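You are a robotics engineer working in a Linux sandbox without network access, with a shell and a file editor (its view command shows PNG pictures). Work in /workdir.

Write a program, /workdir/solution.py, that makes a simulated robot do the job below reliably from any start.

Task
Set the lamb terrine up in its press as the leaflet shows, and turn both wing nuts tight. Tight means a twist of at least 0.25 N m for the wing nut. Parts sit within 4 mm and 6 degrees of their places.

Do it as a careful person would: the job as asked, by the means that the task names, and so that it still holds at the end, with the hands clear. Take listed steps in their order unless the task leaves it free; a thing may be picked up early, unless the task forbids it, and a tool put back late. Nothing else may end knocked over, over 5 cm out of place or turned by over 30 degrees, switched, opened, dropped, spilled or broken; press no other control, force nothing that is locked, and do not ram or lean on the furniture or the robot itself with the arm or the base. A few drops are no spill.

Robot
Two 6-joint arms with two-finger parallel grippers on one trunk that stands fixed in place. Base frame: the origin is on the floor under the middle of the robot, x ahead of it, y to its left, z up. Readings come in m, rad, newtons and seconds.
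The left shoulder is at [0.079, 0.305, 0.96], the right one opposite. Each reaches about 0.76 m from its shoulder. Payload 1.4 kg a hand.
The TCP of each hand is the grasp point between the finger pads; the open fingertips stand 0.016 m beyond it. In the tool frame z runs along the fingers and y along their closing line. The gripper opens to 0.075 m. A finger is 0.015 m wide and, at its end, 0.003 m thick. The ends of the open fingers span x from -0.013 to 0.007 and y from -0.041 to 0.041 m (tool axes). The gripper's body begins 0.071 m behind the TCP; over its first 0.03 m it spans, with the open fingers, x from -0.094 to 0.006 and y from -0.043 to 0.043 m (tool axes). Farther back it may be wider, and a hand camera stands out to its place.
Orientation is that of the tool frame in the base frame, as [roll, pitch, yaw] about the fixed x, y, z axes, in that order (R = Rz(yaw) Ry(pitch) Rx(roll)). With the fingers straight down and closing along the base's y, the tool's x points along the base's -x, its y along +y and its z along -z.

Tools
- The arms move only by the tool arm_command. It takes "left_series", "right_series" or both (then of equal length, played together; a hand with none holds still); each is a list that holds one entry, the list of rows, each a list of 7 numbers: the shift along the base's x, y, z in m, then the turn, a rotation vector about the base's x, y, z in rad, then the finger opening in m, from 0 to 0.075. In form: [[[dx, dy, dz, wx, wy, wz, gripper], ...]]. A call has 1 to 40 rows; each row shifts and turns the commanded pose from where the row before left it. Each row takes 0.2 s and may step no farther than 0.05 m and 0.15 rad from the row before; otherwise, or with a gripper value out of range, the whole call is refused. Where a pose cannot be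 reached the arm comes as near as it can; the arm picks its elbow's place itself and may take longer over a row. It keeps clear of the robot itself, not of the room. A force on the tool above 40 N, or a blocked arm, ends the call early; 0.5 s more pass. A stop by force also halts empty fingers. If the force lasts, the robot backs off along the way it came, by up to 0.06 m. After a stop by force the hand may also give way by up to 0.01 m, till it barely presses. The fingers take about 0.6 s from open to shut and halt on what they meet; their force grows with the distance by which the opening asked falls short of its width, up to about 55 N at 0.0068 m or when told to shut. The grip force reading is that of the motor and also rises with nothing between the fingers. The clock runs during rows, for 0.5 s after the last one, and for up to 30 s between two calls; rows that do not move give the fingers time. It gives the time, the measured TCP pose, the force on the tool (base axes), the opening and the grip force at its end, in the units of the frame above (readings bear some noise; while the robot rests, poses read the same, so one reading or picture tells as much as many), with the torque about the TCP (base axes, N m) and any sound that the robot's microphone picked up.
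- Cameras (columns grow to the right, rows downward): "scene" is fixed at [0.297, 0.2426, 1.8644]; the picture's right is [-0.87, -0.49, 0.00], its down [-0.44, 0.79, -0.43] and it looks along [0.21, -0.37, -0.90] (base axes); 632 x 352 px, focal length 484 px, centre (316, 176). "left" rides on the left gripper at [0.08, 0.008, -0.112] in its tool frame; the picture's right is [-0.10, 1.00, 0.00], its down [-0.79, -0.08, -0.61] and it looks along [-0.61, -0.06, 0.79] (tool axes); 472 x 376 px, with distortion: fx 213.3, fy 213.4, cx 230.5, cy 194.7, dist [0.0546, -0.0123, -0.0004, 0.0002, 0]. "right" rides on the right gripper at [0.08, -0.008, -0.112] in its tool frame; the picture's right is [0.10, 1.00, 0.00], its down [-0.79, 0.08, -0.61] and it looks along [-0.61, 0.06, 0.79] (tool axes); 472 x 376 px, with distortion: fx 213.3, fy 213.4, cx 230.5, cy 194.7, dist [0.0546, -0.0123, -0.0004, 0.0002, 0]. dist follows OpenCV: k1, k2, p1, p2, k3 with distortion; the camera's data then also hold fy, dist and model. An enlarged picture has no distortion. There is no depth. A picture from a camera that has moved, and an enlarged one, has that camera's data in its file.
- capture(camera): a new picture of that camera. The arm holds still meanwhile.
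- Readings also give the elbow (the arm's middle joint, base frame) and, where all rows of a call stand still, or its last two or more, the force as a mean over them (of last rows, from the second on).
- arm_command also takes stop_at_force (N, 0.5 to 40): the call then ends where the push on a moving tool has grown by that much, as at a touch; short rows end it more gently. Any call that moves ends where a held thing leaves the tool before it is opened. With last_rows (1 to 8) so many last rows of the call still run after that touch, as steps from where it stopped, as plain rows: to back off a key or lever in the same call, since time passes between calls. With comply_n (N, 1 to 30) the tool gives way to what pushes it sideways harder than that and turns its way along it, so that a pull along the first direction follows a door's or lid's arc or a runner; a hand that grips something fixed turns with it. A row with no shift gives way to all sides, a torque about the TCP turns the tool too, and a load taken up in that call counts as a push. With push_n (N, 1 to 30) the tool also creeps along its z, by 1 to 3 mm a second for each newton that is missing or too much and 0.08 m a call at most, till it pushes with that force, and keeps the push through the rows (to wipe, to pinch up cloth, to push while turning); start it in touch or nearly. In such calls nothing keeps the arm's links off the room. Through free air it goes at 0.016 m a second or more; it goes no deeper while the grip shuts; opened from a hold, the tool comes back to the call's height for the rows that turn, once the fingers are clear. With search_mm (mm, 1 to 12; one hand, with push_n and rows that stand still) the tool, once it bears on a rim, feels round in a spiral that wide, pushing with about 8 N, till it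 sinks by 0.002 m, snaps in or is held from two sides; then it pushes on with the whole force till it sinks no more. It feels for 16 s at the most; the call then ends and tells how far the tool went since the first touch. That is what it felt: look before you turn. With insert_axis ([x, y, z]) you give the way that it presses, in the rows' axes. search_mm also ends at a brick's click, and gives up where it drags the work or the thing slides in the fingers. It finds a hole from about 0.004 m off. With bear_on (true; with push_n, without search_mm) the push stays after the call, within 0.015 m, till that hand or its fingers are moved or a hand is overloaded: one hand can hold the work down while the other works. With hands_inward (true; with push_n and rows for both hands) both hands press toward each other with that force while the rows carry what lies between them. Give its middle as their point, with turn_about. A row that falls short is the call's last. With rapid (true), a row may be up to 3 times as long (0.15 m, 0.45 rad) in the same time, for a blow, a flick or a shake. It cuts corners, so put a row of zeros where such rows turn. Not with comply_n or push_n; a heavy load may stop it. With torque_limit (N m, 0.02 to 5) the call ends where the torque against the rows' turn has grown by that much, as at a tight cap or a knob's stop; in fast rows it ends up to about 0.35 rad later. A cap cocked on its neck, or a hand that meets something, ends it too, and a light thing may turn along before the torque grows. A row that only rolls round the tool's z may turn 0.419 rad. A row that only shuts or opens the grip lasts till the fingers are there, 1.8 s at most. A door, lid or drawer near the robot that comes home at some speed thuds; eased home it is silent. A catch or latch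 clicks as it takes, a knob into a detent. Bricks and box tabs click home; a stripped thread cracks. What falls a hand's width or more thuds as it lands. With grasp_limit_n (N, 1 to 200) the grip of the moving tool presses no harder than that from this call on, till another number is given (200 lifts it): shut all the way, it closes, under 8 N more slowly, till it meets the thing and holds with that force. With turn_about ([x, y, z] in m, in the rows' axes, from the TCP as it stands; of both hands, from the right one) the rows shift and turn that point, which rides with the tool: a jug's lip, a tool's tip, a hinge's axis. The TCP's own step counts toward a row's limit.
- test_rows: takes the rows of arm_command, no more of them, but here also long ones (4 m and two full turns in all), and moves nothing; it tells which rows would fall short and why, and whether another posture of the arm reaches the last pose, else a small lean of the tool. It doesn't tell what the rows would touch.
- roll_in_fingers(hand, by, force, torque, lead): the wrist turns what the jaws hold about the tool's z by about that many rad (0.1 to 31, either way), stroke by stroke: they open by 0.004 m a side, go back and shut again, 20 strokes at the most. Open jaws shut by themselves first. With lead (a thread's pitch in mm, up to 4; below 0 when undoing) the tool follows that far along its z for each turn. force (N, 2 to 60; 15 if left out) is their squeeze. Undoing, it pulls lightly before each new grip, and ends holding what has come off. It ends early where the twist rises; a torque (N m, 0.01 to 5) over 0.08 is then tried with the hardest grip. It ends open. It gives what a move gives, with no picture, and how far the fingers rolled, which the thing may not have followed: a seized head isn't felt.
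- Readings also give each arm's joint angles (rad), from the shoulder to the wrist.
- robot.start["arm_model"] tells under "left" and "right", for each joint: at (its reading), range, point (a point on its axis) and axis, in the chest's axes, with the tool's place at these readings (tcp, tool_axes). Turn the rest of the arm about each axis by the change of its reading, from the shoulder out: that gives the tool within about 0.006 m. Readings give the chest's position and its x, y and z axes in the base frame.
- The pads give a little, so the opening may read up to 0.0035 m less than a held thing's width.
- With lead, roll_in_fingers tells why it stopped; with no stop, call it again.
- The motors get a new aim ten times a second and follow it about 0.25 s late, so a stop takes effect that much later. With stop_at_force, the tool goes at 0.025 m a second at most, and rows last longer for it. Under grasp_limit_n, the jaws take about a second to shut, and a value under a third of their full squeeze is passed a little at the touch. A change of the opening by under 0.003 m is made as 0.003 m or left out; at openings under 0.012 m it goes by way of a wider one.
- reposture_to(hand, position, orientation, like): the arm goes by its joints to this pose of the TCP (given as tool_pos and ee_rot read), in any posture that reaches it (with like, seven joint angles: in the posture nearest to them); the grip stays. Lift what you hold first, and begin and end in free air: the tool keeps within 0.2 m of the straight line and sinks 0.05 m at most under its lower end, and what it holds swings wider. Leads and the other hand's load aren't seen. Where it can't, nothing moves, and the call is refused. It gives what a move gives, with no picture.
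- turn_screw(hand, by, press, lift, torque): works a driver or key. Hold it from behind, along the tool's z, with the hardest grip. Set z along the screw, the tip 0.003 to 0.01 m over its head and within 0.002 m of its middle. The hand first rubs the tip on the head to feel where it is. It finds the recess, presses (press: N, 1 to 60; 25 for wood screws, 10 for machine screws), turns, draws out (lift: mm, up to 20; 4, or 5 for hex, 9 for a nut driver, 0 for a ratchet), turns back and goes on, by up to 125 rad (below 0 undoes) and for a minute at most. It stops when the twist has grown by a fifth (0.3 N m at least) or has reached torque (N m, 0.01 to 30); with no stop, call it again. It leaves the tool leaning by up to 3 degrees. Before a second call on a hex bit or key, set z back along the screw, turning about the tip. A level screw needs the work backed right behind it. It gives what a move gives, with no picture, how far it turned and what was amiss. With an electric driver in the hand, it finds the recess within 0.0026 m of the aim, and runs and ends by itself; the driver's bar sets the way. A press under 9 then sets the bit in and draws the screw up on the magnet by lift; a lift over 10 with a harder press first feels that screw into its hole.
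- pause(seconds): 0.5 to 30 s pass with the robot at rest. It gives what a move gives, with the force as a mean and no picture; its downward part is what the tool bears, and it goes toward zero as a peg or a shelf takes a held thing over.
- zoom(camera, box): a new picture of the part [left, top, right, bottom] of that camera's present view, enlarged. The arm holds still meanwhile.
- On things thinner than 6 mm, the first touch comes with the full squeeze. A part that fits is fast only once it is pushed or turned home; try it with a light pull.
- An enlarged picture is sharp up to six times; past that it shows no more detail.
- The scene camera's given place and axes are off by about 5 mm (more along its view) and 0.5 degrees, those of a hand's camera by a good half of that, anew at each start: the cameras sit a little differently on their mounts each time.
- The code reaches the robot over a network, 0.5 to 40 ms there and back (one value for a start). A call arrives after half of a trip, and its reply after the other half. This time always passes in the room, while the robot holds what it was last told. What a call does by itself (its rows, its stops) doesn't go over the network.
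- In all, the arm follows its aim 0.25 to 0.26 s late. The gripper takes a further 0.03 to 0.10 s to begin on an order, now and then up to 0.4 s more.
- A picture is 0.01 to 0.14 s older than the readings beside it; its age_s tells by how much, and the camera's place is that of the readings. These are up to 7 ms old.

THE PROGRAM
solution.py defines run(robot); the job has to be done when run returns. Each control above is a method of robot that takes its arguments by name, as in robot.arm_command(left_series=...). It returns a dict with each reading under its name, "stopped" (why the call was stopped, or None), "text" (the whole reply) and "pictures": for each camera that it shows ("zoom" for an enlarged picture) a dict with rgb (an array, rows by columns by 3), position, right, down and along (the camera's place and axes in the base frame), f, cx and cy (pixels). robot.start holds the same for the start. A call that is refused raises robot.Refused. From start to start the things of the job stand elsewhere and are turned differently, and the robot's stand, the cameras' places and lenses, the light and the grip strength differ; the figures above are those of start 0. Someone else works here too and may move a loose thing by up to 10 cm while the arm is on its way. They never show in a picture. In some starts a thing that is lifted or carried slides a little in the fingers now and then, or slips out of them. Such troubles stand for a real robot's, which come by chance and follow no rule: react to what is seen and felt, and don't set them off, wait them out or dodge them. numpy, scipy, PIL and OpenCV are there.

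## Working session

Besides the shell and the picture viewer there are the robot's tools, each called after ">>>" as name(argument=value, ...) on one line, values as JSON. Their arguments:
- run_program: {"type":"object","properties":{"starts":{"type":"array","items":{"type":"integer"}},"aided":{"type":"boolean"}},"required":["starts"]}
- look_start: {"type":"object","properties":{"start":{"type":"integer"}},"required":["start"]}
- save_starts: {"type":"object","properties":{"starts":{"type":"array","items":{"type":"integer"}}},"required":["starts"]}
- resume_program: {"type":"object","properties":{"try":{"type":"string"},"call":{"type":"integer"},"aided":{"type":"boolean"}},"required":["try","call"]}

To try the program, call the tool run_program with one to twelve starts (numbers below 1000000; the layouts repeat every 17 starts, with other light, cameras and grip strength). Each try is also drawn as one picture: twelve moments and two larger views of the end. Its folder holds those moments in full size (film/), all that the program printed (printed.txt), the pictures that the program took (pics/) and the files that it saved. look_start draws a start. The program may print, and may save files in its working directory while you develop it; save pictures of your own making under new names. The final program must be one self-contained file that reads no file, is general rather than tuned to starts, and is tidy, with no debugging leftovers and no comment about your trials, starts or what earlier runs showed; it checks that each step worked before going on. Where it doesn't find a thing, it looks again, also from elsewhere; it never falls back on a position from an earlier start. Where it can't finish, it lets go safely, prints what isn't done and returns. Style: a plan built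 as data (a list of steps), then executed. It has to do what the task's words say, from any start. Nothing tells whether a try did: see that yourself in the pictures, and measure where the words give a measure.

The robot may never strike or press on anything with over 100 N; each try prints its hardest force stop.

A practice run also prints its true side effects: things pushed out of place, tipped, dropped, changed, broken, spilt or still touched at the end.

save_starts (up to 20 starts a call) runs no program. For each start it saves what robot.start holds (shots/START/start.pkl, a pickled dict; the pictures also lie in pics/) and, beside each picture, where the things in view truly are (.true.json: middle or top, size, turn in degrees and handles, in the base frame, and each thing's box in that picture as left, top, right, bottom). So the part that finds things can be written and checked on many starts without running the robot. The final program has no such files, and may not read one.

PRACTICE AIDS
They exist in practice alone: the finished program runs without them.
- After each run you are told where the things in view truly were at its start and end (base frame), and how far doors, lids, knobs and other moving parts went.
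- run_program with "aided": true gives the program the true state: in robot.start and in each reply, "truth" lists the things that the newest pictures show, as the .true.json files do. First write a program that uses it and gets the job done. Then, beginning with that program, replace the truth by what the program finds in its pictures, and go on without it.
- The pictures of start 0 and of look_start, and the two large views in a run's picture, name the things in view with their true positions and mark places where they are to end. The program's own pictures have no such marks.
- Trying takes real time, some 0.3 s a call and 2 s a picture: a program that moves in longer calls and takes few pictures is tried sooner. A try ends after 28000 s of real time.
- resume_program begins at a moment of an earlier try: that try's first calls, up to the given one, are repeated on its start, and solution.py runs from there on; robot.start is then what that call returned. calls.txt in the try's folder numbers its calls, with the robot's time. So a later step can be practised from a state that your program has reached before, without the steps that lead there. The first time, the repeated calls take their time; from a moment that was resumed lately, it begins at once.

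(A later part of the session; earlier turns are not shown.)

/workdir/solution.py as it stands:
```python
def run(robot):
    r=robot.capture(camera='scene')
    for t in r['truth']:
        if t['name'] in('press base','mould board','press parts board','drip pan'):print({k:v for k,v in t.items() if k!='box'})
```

```bash
cd /workdir/dev; cat j_skills.py; cat dbg.py r2.py build.py lg.sh
```

```text
# ---------------------------------------------------------------- taking and putting

LOOKS = pinches([ORIGIN], 0, WIDE_OPEN, range(-50, 51, 10), [-0.05], lean_cost=0.15)
HEADINGS = np.array([turned(UP * yaw * DEG) for yaw in range(0, 180, 15)])
SEEN = 0.45


def visit(bench, point, earlier=()):
    """Brings a hand's camera near to a point, away from the earlier places of a camera. Returns that camera."""
    station = Station(bench.hands, None, LOOKS, pose(point), [(STILL, STILL)], bench.obstacles(), symmetries=HEADINGS)
    eyes = (station.tools @ bench.hands[0].camera.pose)[..., :3, 3]
    rays = point + (eyes - point)[..., None, :] * np.linspace(0.15, 1, 24)[:, None]
    for shape, place in bench.solids():
        station.prices += 0.6 * (shape.distance(apply(inverse(place), rays), 0.01).min(-1) < 0.006)
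    for eye in earlier:
        station.prices += np.exp(-(np.linalg.norm(eyes - eye, axis=-1) / 0.12) ** 2)
    best = station.best()
    if best is None:
        raise Trouble("no camera can be brought near")
    hand = bench.hands[best[0]]
    bench.retire(bench.other(hand))
    bench.set_fingers({hand: WIDE_OPEN})
    bench.travel(hand, station.choice(*best)[0])
    return hand.camera


def confirm(bench, thing, camera, afresh=False):
    """Looks at a loose thing, and round about if it isn't as believed. Returns its support."""
    support = bench.look(camera, thing)
    for half, wanted in ((0.02, 1.0 if afresh else FOUND), (0.11, SEEN)):
        if support < wanted:
            view = bench.enlarge(camera, thing.centre()[None], half + thing.shape.size / 2)
            if bench.seek(thing, view, camera, area_round(thing.centre(), half), max(FOUND, support + 0.03)):
                support = bench.look(camera, thing)
    return support


def inspect(bench, thing):
    """Looks closely at a loose thing, from other sides if need be."""
    eyes = []
    for _ in range(3):
        camera = visit(bench, thing.centre(), eyes)
        eyes.append(camera.place()[:3, 3])
        if confirm(bench, thing, camera, True) >= FOUND:
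            bench.lay(thing)
            return
    thing.pose = None
    raise Trouble(f"the {thing.name} isn't where it was")


def watch(bench, thing, places=()):
    """Looks at a held thing together with the places that it is to go to, end by end if it is long."""
    hand, hull = thing.hand, thing.shape.hull
    if abs(hand.gap - thing.grasp.width) > 0.004:
        raise Trouble(f"the {thing.name} has left the fingers")
    ends = [hull] if thing.kind.small else [np.r_[hull[side * hull[:, 0] > 0], [(side * 0.7 * hull[:, 0].max(), 0, 0)]]
                                            for side in (1, -1)]
    for shift, angle in ((0.3, 0.7), (5, 12)):
        thing.loosen(spread_of((shift, 0.1, shift), angle * np.array([0.3, 1, 0.3])), thing.grasp.point)
        supports = [] if thing.kind.small or shift < 1 and places else [bench.look(hand.camera, thing)]
        supports += [bench.look(hand.camera, thing, np.vstack([apply(place, end) for place in (thing.place(), *places)]))
                     for end in ends if places or thing.kind.small]
        if np.mean(supports) >= SEEN:
            return
    raise Trouble(f"the {thing.name} doesn't show in the fingers")


def take(bench, thing, goal):
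    """Picks a thing up so that it can go on toward the goal. Returns the next station on its way."""
    for _ in range(4):
        hand, grasp, tool, symmetry, onward = route(bench, thing, goal)
        planned = thing.pose = thing.pose @ symmetry
        hold = inverse(planned) @ tool
        bench.retire(bench.other(hand))
        bench.set_fingers({hand: grasp.opening})
        bench.travel(hand, backed(tool, HOVER))
        if confirm(bench, thing, hand.camera) < SEEN:
            raise Trouble(f"the {thing.name} isn't where it was")
        same = [Grasp(hold, grasp.point, grasp.width, grasp.opening, 0.0)]
        if np.linalg.norm(difference(thing.place(), planned) * [1, 1, 1, 0.04, 0.04, 0.04]) < 0.012 and Station(
                [hand], None, same, thing.place(), TAKING, bench.obstacles([thing]), symmetries=STILL[None]).best():
            break
    else:
        raise Trouble(f"no grasp on the {thing.name} stays free")
    for distance in (0.016, 0):
        bench.slide({hand: backed(thing.place() @ hold, distance)})
        bench.look(hand.camera, thing, None if thing.kind.small else apply(thing.place(), grasp.point + 0.05 * STAR))
        bench.settle({hand: backed(thing.place() @ hold, distance)}, (0.6 if thing.kind.small else 1.2) * MM + distance / 20)
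    on_post = clearance(thing.shape, thing.place()[None], [(POSTS, bench.base.place())])[0] < 0
    rise = HOVER if not on_post else bench.base.pose[2, 3] + POST_TOP + 0.025 - thing.centre()[2]
    bench.set_fingers({hand: 0})
    if not -0.0035 < hand.gap - grasp.width < 0.002 or hand.gap < 0.0004:
        thing.loosen(spread_of(4, 10))
        raise Trouble(f"the fingers missed the {thing.name}")
    thing.grip(hand, grasp)
    hand.load = thing.kind.mass
    bench.slide({hand: lifted(hand.place(), rise)}, 0.008)
    watch(bench, thing)
    return onward


def let_go(bench, hand):
    """Opens the fingers and draws them back."""
    thing, tool = hand.held, hand.place()
    bench.set_fingers({hand: thing.grasp.opening})
    thing.hand_over(None)
    hand.held, hand.load = None, 0.0
    thing.loosen(spread_of(1.5, 6 if thing.kind.small else 2))
    bench.slide({hand: backed(tool, HOVER)})


def set_down(bench, thing, spot):
    """Puts the held thing down at a free place."""
    hand, kind = thing.hand, thing.kind
    station = Station([hand], kind, [thing.hold()], spot, TAKING, bench.obstacles(), kind.skews,
                      kind.rocks if spot[2, 2] > 0.9 else ())
    if not station.best():
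        raise Trouble(f"the {thing.name} can't be put down as it is held")
    tool, symmetry = station.choice(0, 0)
    place = tool @ thing.pose

    def goal(rise):
        return {hand: lifted(lowered(thing.shape, place, bench.floors()), rise) @ inverse(thing.pose)}

    bench.travel(hand, goal(HOVER)[hand])
    bench.settle(goal(HOVER), 3 * MM, 2)
    watch(bench, thing)
    bench.slide(goal(0.006))
    bench.settle(goal(0.006), 1.5 * MM, 2)
    bench.slide(goal(-0.002), 0.003)
    bench.bear([hand], -0.1)
    let_go(bench, hand)
    thing.pose = shifted(spot @ symmetry, (thing.centre() - apply(spot, thing.shape.middle)) * [1, 1, 0])
    if confirm(bench, thing, hand.camera) < SEEN:
        raise Trouble(f"the {thing.name} didn't stay where it was put")
    bench.lay(thing)


def fetch(bench, thing, goal):
    """Takes a thing, with set-downs if need be, so that it can be put at the station that goal() gives."""
    if thing.kind.small:
        inspect(bench, thing)
    for _ in range(5):
        station = goal()
        onward = take(bench, thing, station)
        if onward is station:
            return
        set_down(bench, thing, onward.place)
    raise Trouble(f"the {thing.name} can't be got into the right grasp")


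def park(bench, thing, spot):
    fetch(bench, thing, lambda: station_at(bench, thing, spot, bench.obstacles([thing]), True))
    set_down(bench, thing, spot)


def carry_base(bench, site):
    """Both hands take the base by its posts and carry it to the site."""
    base, carry = bench.base, plan_carry(bench, site)
    if carry is None:
        raise Trouble("the base can't be carried")
    path, holds = carry

    def tools(place, distance=0.0):
        return {hand: backed(place @ hold, distance) for hand, hold in holds.items()}

    def look_at_posts():
        for hand in holds:
            bench.look(hand.camera, base, hand.place()[:3, 3] + 0.07 * STAR)

    bench.set_fingers(dict.fromkeys(holds, 0.045))
    for hand in holds:
        bench.travel(hand, tools(base.place(), HOVER)[hand])
        if confirm(bench, base, hand.camera) < SEEN or apart(base.kind, base.place(), path[0]) > 0.015:
            raise Trouble("the base isn't where it was")
    bench.slide(tools(base.place()))
    look_at_posts()
    bench.settle(tools(base.place()), 1.2 * MM)
    bench.set_fingers(dict.fromkeys(holds, 0))
    if any(abs(hand.gap - 0.007) > 0.003 for hand in holds):
        raise Trouble("the fingers missed a post")
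    holds = {hand: inverse(base.place()) @ hand.place() for hand in holds}
    stops = [lifted(base.place(), 0.02), *path[1:-2:3], path[-2], lifted(path[-1], 0.015)]
    base.hand_over(bench.hands[0])
    for hand in holds:
        hand.held, hand.load = base, base.kind.mass / 2
    for stop in stops:
        bench.slide(tools(stop), 0.01)
        bench.settle(tools(stop), 4 * MM, 2)
    base.loosen(spread_of(4, 3))
    look_at_posts()
    holds = {hand: inverse(base.place()) @ hand.place() for hand in holds}
    bench.settle(tools(stops[-1]), 2 * MM, 3)
    bench.slide(tools(lifted(path[-1], -0.003)), 0.004)
    bench.bear(bench.hands, 0.0)
    bench.set_fingers(dict.fromkeys(holds, 0.045))
    base.hand_over(None)
    base.loosen(spread_of(3, 2))
    for hand in holds:
        hand.held = None
    bench.slide({hand: backed(hand.place(), HOVER) for hand in holds})
    for hand in holds:
        bench.look(hand.camera, base)
    bench.lay(base)
    look_at_posts()


# ---------------------------------------------------------------- building the press

PITCH = 1.25 * MM
TIGHT = 0.45


def seat_of(bench, thing, side):
    """Where a part belongs, given where the part under it has come to sit."""
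    under = {"mould": "pan", "plate": "mould"}.get(thing.name)
    if under is None:
        return seat_place(bench.base.place(), thing.name, side)
    return lifted(bench.named(under)[0].place(), SEATS[thing.name][0] - SEATS[under][0])


def misfit(bench, thing, side):
    """How far a part is from its seat: sideways, upward, and by the tilt and turn at its ends."""
    seat = seat_of(bench, thing, side)
    place = min(thing.place() @ thing.kind.symmetries, key=lambda place: np.linalg.norm(difference(place, seat)[3:]))
    offsets = apply(place, thing.shape.hull) - apply(seat, thing.shape.hull)
    middle = thing.centre() - apply(seat, thing.shape.middle)
    if thing.kind.small:
        return np.linalg.norm(middle[:2]), middle[2] + thing.shape.high[0] * np.sin(tilt_of(place))
    return np.linalg.norm(offsets[:, :2], axis=1).max(), offsets[:, 2].max()


def rub(bench, hand, radius, twist):
    """Moves the tool once round a small level circle, twisting it to and fro about the held thing."""
    tool, middle = hand.tool_at(hand.told()), hand.held.centre()
    angles = np.linspace(0, 2.5 * np.pi, 15)
    steps = [(radius * np.cos(a), radius * np.sin(a), 0, 0, 0, twist * np.sin(2 * a)) for a in angles] + [np.zeros(6)]
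    bench.follow({hand: hand.exact(np.array([nudged(tool, np.array(step), middle) for step in steps]))}, 0.003)


def line_up(bench, thing, side):
    """Brings the held part over its seat. Returns a function that gives the tool's goal for a height over the seat."""
    hand, entry = thing.hand, SEATS[thing.name][1]
    station = seat_station([hand], thing, [thing.hold()], seat_of(bench, thing, side), bench.obstacles())
    if not station.best():
        raise Trouble(f"the {thing.name} can't be put in as it is held")
    symmetry = station.choice(0, 0)[1]

    def goal(rise):
        return {hand: lifted(seat_of(bench, thing, side) @ symmetry, rise) @ inverse(thing.pose)}

    bench.travel(hand, goal(entry + 0.025)[hand])
    bench.settle(goal(entry + 0.025), 3 * MM, 2)
    bench.look(hand.camera, bench.base)
    return goal


def aim_in(bench, thing, side, goal):
    """Lowers the held part until it is just over its guides, looking and correcting on the way."""
    entry = SEATS[thing.name][1]
    for rise, tolerance in ((0.012, 1.5 * MM), (0.005, 0.8 * MM), (0.003, 0.45 * MM)):
        bench.slide(goal(entry + rise), 0.005)
        if rise > 0.004:
            watch(bench, thing, [goal(entry - 0.006)[thing.hand] @ thing.pose])
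        bench.settle(goal(entry + rise), tolerance, 4)


def insert(bench, thing, side):
    """Lowers the held part into its seat and lets it go there."""
    hand, entry = thing.hand, SEATS[thing.name][1]
    goal = line_up(bench, thing, side)

    def inside():
        return misfit(bench, thing, side)[1] < max(entry - 0.004, 0.0015)

    for _ in range(4):
        aim_in(bench, thing, side, goal)
        bench.slide(goal(max(entry - 0.007, -0.002)), 0.002)
        for radius in (0.002, 0.0035, 0.005):
            if inside():
                break
            bench.bear([hand], -0.2)
            rub(bench, hand, radius, 0 if thing.kind.small else 8 * radius)
        watch(bench, thing, [thing.place()])
        hand.load = thing.kind.mass
        if inside():
            break
    else:
        raise Trouble(f"the {thing.name} doesn't go in")
    if entry > 0.01:
        bench.slide(goal(0.0), 0.004)
    bench.bear([hand], -0.15)
    let_go(bench, hand)
    bench.look(hand.camera, thing)
    thing.seat = (side,)


def put_in(bench, name, side):
    """Fetches a part and puts it into the press."""
    seat = seat_place(bench.base.place(), name, side)
    thing = min((thing for thing in bench.named(name) if not thing.seat),
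                key=lambda thing: side * (seat[:3, 0] @ (seat[:3, 3] - thing.centre())))
    fetch(bench, thing, lambda: seat_station(bench.hands, thing, thing.kind.grasps, seat_of(bench, thing, side),
                                             bench.obstacles([thing])))
    (start_nut if name == "nut" else insert)(bench, thing, side)


def start_nut(bench, nut, side):
    goal = line_up(bench, nut, side)
    aim_in(bench, nut, side, goal)
    raise SystemExit
# development only: logging wrapped round the real code
import pickle,time,traceback,sys
np.set_printoptions(precision=2,suppress=True,linewidth=200)
TN={'press base':'base','drip pan':'pan','terrine mould':'mould','pressing plate':'plate','press beam':'beam','mould board':'mould board','press parts board':'parts board','press spring':'spring','thick washer':'washer','wing nut':'nut'}
class Dbg: n=0;t=0;calls=0;truth=None;log=open('log.txt','w',buffering=1);bench=None;t0=time.time();moves=[]
def say(*a):print('%4d %5.0f %5.0f'%(Dbg.calls,Dbg.t,time.time()-Dbg.t0),*a,file=Dbg.log)
class Spy:
    def __init__(s,r):s.r=r;s.start=r.start;s.Refused=r.Refused
    def __getattr__(s,k):
        def f(**kw):
            d=getattr(s.r,k)(**kw);Dbg.calls+=1;Dbg.t=d.get('t',Dbg.t);Dbg.last=d
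            if d.get('truth'):Dbg.truth=d['truth']
            if d.get('stopped'):say('STOPPED',d['stopped'])
            ex=[l for l in d['text'].split('\n') if k not in('zoom','capture') and not l.startswith(('t:','left','right','chest'))]
            if ex:say('TEXT',ex)
            return d
        return f
def versus(t):
    tr=[x for x in Dbg.truth or [] if TN.get(x['name'])==getattr(t,'name',0)]
    if not tr:return ''
    x=min(tr,key=lambda x:np.linalg.norm(x['centre']-t.centre()));return '(%.0f %.0f %.0f|%.0f/%d)'%(*((t.centre()-x['centre'])*1e3),tilt_of(t.place())/DEG,x['tilt'])
_fit=fit_edges
def fit_edges(view,*a):
    out=_fit(view,*a);Dbg.fit=(view,out[2],np.linalg.norm(out[0]));return out
_obs=Bench.observe
def observe(self,view,camera,wanted=()):
    Dbg.fit=None;Dbg.bench=self;sup=_obs(self,view,camera,wanted);Dbg.n+=1
    say('  see',Dbg.n,camera.name,'f%.0f'%view.f,'z%.1f'%(Dbg.fit[2] if Dbg.fit else -1),' '.join('%s%s %.2f%s'%('*'*(t in wanted),getattr(t,'name','fingers')[:7].replace(' ','_'),s,versus(t) if t in wanted else '') for t,s in sup.items()))
    k=1 if view.width>1000 else 2;im=cv2.resize(view.rgb[...,::-1],None,fx=k,fy=k,interpolation=cv2.INTER_CUBIC)
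    for c in (Dbg.fit[1] if Dbg.fit else []):
        for u in (c.pixels+.5)*k-.5:
            if abs(u).max()<1e4:cv2.circle(im,(int(u[0]*16),int(u[1]*16)),20,(255,0,255),-1,cv2.LINE_AA,4)
    cv2.putText(im,'%d %s'%(Dbg.n,camera.name),(8,40),0,1.4,(0,255,255),3);cv2.imwrite('see%03d.jpg'%Dbg.n,im);return sup
Bench.observe=observe
_send=Bench.send
def send(self,series,**kw):
    r=_send(self,series,**kw)
    for h,(p,o) in series.items():Dbg.moves.append(dict(n=Dbg.calls,h=h.name,aim=h.aim,goal=p[-1],q=h.angles,load=h.load,tau=h.torques(h.angles)[1],gap=h.gap,m=h.moment,f=Dbg.last[h.name+'_wrist_force'],rows=len(p)))
    return r
Bench.send=send
def dump(b,name):
    pickle.dump(dict(things=[(t.name,t.pose) for t in b.things],errors=[h.errors for h in b.hands],start={k:v for k,v in b.robot.start.items()},moves=Dbg.moves),open(name,'wb'))
import io
class _P(pickle.Pickler):
    def persistent_id(s,o):
        if isinstance(o,type) and globals().get(o.__name__) is o and o.__module__==Bench.__module__:return ('c',o.__name__)
        if isinstance(o,Spy):return ('r',0)
        for t in Dbg.bench.things:
            if o is t.kind:return ('k',t.name)
            if o is t.shape:return ('s',t.name)
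def save_state(b,step,extra=None):
    Dbg.bench=b;f=open('state%02d.pkl'%step,'wb');_P(f).dump((b,step,Dbg.calls,Dbg.n,extra));f.close();say('STATE',step,'call',Dbg.calls)
    pickle.dump(Dbg.moves,open('moves.pkl','wb'))
def load_state(path,spy):
    kinds=make_kinds()
    class U(pickle.Unpickler):
        def persistent_load(s,p):return {'c':lambda:globals()[p[1]],'r':lambda:spy,'k':lambda:kinds[p[1]],'s':lambda:kinds[p[1]].shape}[p[0]]()
    b,step,Dbg.calls,Dbg.n,extra=U(open(path,'rb')).load();Dbg.bench=b;return b,step,extra
def brief(a):
    if isinstance(a,Thing):return a.name
    if isinstance(a,Hand):return a.name
    if isinstance(a,np.ndarray) and a.shape==(4,4):return '[%.0f %.0f %.0f t%.0f y%.0f]'%(*a[:3,3]*1e3,tilt_of(a)/DEG,yaw_of(a)/DEG)
    if isinstance(a,(int,str)):return str(a)
    if isinstance(a,float):return '%.4g'%a
    return ''
def traced(name):
    f=globals()[name]
    def g(*a,**k):
        say(name,*filter(None,map(brief,a)));r=f(*a,**k)
        if name=='route':say('   ->',r[0].name,'lean %.0f'%np.degrees(np.arccos(-r[2][2,2])),'w%.0f'%(r[1].width*1e3),brief(r[2]),'to',brief(r[4].place))
        if name=='misfit':say('   -> %.1f %.1f'%(r[0]*1e3,r[1]*1e3))
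        return r
    globals()[name]=g
for _n in 'route inspect take set_down let_go carry_base line_up aim_in insert rub park'.split():traced(_n)
_misfit=misfit
def misfit(b,t,side):
    r=_misfit(b,t,side);say('  misfit',t.name,'%.1f %.1f'%(r[0]*1e3,r[1]*1e3));return r
_settle=Bench.settle
def settle(self,goals,*a,**k):
    e=lambda:' '.join('%.1f %.1f %.1f a%.1f'%(*-difference(t,h.place())[:3]*1e3,np.linalg.norm(difference(t,h.place())[3:])/DEG) for h,t in goals.items())
    e0=e();n=Dbg.calls;_settle(self,goals,*a,**k);say('  settle',e0,'> %dx >'%(Dbg.calls-n),e())
Bench.settle=settle
_sf=Bench.set_fingers
def set_fingers(self,o):
    _sf(self,o)
    if 0 in o.values():say('  shut',[round(h.gap*1e3,1) for h in o])
Bench.set_fingers=set_fingers
RESUME=None
def run(robot):
    spy=Spy(robot)
    try:
        if RESUME:b,k0,(site,moves)=load_state(RESUME,spy)
        else:
            b=Bench(spy);b.survey();site,moves=choose_site(b);k0=0;say('site',brief(site),[(t.name,brief(p)) for t,p in moves])
        steps=[(park,t,p) for t,p in moves]+[(carry_base,site)]+[(put_in,t.name,s) for t,s in turns(b)]
        for k,(f,*a) in list(enumerate(steps))[k0:]:
            save_state(b,k,(site,moves));f(b,*a)
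            if f is put_in:misfit(b,[t for t in b.named(a[0]) if t.seat==(a[1],)][0],a[1])
    except BaseException as e:
        say('END',traceback.format_exc()[-700:] if not isinstance(e,(Trouble,SystemExit)) else repr(e));save_state(Dbg.bench,99,(None,None))
import sys,glob
mods=sorted(glob.glob('/workdir/dev/[a-m]_*.py'))
s='\n\n\n'.join(open(f).read().strip('\n') for f in mods)+'\n'
for extra in sys.argv[1:]:s+='\n\n'+open('/workdir/dev/'+extra).read()
open('/workdir/solution.py','w').write(s);compile(s,'solution.py','exec');print(s.count('\n'),'lines')
#!/bin/bash
# lg.sh RUN [from-line-pattern] : compact log
f=/workdir/runs/$1/log.txt
sed -E 's/^ *([0-9]+) +([0-9]+) +[0-9]+ /\1 /; /  see /{s/ (mould_b|parts_b|base|mould|pan|plate|beam|spring|nut|washer) [01]\.[0-9]+//g}' $f | awk -v p="${2:-.}" 'f||$0~p{f=1;print}' | cut -c1-${3:-170}
```

```bash
cd /workdir/dev; cat r3.py r4.py t4.py t5.py t6.py sub.py /tmp/run4.sh; ls /workdir/runs; ls /workdir/runs/010_start0 | head -30
```

```text
def run(robot):
    b=bench=Bench(Spy(robot));b.survey();base=b.base
    path,holds=plan_carry(b,shifted(base.place(),[-.15,0,0]),b.things)
    def tools(place, distance=0.0):return {hand: backed(place @ hold, distance) for hand, hold in holds.items()}
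    bench.set_fingers(dict.fromkeys(holds, 0.045))
    for hand in holds:
        bench.travel(hand, tools(base.place(), HOVER)[hand]);confirm(bench, base, hand.camera)
    bench.slide(tools(base.place()))
    for hand in holds:bench.look(hand.camera, base, hand.place()[:3, 3] + 0.07 * STAR)
    bench.settle(tools(base.place()), 1.2 * MM);bench.set_fingers(dict.fromkeys(holds, 0))
    save_state(b,0)
    q0={h:h.angles for h in holds};z0={h:h.read[:3,3] for h in holds}
    def go(loads,rise=0,**kw):
        ser={}
        for h in holds:
            h.trim=np.zeros(6);h.load=1.0;d=h.torques(q0[h])[1]/h.STIFFNESS;h.load=0
            ser[h]=([h.raised(q0[h],r,0)-d*l for l,r in zip(loads,np.broadcast_to(rise,len(loads)))],0)
        t=Dbg.t;r=b.send(ser,**kw)
        say('load %.2f>%.2f in %d'%(loads[0],loads[-1],len(loads)),'dt %.1f'%(Dbg.t-t),[('lag %.0f'%(np.linalg.norm(h.chain.tool(ser[h][0][-1])[:3,3]-h.read[:3,3])*1e3),((h.read[:3,3]-z0[h])*1e3).round(),np.round(Dbg.last[h.name+'_wrist_force'][2])) for h in holds]);return r
    def down(l):go(np.linspace(l,0,12))
    l=0
    for l in np.arange(.2,1.45,.1):
        if go([l-.05,l]):l=0;break
    down(l)
    for n in (6,12,30):
        r=go(np.linspace(0,1.3,n+1)[1:])
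        if not r:
            r=go([1.3,1.3]) or go([1.31,1.32,1.3]) or go([1.3]*10,np.linspace(.003,.03,10)) or go([1.3]*10,np.linspace(.027,0,10))
        down(0 if r else 1.3)
def run(robot):
    spy=Spy(robot);b,_,_=load_state('/workdir/runs/011_start0/state00.pkl',spy);holds=b.hands;Dbg.t=92
    q0={h:h.angles for h in holds}
    def go(name,loads,share,hands):
        ser={}
        for h in hands:
            h.trim=np.zeros(6);h.load=1.0;d=h.torques(q0[h])[1]/h.STIFFNESS*share;h.load=0
            ser[h]=(q0[h]-d*np.array(loads)[:,None],0)
        t=Dbg.t;r=b.send(ser);h=hands[0];d=difference(h.chain.tool(ser[h][0][-1]),h.chain.tool(q0[h] if r else h.angles))
        if name:say(name,'%.2f'%loads[-1],'n',len(loads),'dt %.1f'%(Dbg.t-t),'lag %.0f rot %.2f'%(np.linalg.norm(d[:3])*1e3,np.linalg.norm(d[3:])),(ser[h][0][-1]-(q0[h] if r else h.angles))[1:4],'moved',(difference(h.read,h.chain.tool(q0[h]))[:3]*1e3).round(),(r or '')[:20])
        return r
    for name,share,ls,hands in (('up',1,np.arange(.3,.9,.05),holds),('down',1,-np.arange(.3,1.2,.1),holds[:1]),('shoulder',np.array([1,1,1,0,0,0]),-np.arange(.6,2.2,.15),holds[:1]),('wrist',np.array([1,.3,.3,1,1,1]),-np.arange(.6,1.8,.1),holds[:1])):
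        last=0
        for l in ls:
            if go(name,list(np.linspace(last,l,6 if last==0 else 2))+[l]*12,share,hands):last=0;break
            last=l
        go('',np.linspace(last,0,10),share,hands)
# offline planner test: things are teleported
exec(open('/workdir/dev/lib.py').read())
class R:pass
def lean(T):return np.degrees(np.arccos(-T[2,2]))
def draw_top(b,extra=()):
    im=np.full((420,400,3),255,np.uint8)
    for sh,p in b.surroundings()+b.solids()+list(extra):
        for c,_ in sh.solids:
            q=apply(p,c);uv=np.c_[200-q[:,1]*450,400-(q[:,0]-.1)*550];cv2.polylines(im,[cv2.convexHull(uv.astype(np.int32))],True,(0,0,255) if any(p is e[1] for e in extra) else (90,90,90),1)
    return im
ims=[]
if os.environ.get('VERB'):
    def tr(n,fmt):
        f=globals()[n]
        def g(*a,**k):
            r=f(*a,**k);print('   ',n,fmt(a,r),flush=True);return r
        globals()[n]=g
    tr('plan_carry',lambda a,r:(a[1][:2,3],[t.name for t in a[2]] if len(a)>2 else '',r and round(r[0][1][2,3]-TABLE,3)))
    tr('within_reach',lambda a,r:r)
    tr('plan_parking',lambda a,r:([t.name for t in a[2]],len(a[4]) if len(a)>4 else 0,r is not None))
for n in map(int,sys.argv[1].split(',')):
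    D=pickle.load(open(f'/workdir/lay/{n}.pkl','rb'));r=R();r.start=D['start'];b=Bench(r);t0=time.time()
    for t,(nm,p) in zip(b.things,D['things']):t.pose=p
    for h in b.hands:h.set_reading(h.rest)
    out=f'{n}:'
    def leg(t,goal):
        global out
        h,g,T,sym,st=route(b,t,goal);out+=' %s%.0f'%(h.name[0].upper(),lean(T));t.pose=spot=st.place
        if st is goal:out+='>%.0f'%lean(goal.choice(b.hands.index(h),t.kind.grasps.index(g))[0]);return True
        out+='>'+('lie' if spot[2,2]<.5 else 'beam' if spot[2,3]>.8 else 'up')
    try:
        site,moves=choose_site(b);out+=' site %.3f %.3f %.0f (%.0fs)'%(*site[:2,3],yaw_of(site)/DEG-90,time.time()-t0);ims.append(draw_top(b,[(b.base.shape,site)]+[(t.shape,p) for t,p in moves]));cv2.putText(ims[-1],str(n),(5,65),0,.9,(0,0,0),2)
        for t,p in moves:
            out+=' | park '+t.name
            for _ in range(3):
                if leg(t,station_at(b,t,p,b.obstacles([t]),True)):break
        c=plan_carry(b,site);out+=' | carry %.0f '%((c[0][1][2,3]-TABLE)*1e3)+str([round(lean(c[0][0]@h)) for h in c[1].values()]);b.base.pose=c[0][-1]
        for t,side in turns(b):
            out+=' | '+t.name
            for _ in range(4):
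                if not t.seat:t.seat=leg(t,seat_station(b.hands,t,t.kind.grasps,seat_place(b.base.pose,t.name,side),b.obstacles([t])))
    except (Trouble,TypeError) as e:out+=' !!!! '+str(e)
    print(out,'%.0fs'%(time.time()-t0),flush=True)
pickle.dump(ims,open('/tmp/top%s.pkl'%sys.argv[1].split(',')[0],'wb'))
src=open('/workdir/dev/t4.py').read();exec(src[:src.index('ims=[]')])
def load(n):
    D=pickle.load(open(f'/workdir/lay/{n}.pkl','rb'));r=R();r.start=D['start'];b=Bench(r)
    for t,(nm,p) in zip(b.things,D['things']):t.pose=p
    for h in b.hands:h.set_reading(h.rest)
    return b
# helpers for offline work with saved states
import os
_src=open('/workdir/dev/lib.py').read();exec(_src)
_d=open('/workdir/dev/dbg.py').read();import io,traceback
class Spy:pass
exec(_d[_d.index('def load_state'):_d.index('def brief')])
class Dbg:pass
def state(run,k):return load_state(f'/workdir/runs/{run}/state{k:02d}.pkl',None)
def sub(f,*pairs):
    f='/workdir/dev/'+f;s=open(f).read()
    for a,b in zip(pairs[::2],pairs[1::2]):
        assert s.count(a)==1,(f,a,s.count(a));s=s.replace(a,b)
    open(f,'w').write(s)
def cut(f,a,b,new):
    f='/workdir/dev/'+f;s=open(f).read();i=s.index(a);j=s.index(b,i+1) if b else len(s);open(f,'w').write(s[:i]+new+s[j:])
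cd /workdir/dev; export OMP_NUM_THREADS=1 OPENBLAS_NUM_THREADS=1
timeout 560 python t4.py $1 > /tmp/a.txt 2>&1 &  timeout 560 python t4.py $2 > /tmp/b.txt 2>&1; wait; cat /tmp/a.txt /tmp/b.txt
001_start0
003_start5
004_start12
005_start5
006_start10
006_start7
007_start1
007_start7
008_start17
008_start18
008_start19
008_start20
008_start21
008_start22
008_start23
008_start24
008_start25
008_start26
008_start27
008_start28
009_start29
009_start30
009_start31
009_start32
009_start33
010_start1
010_start12
010_start3
010_start7
011_start0
012_start0
013_start0
014_start12ls: cannot access '/workdir/runs/010_start0': No such file or directory
```

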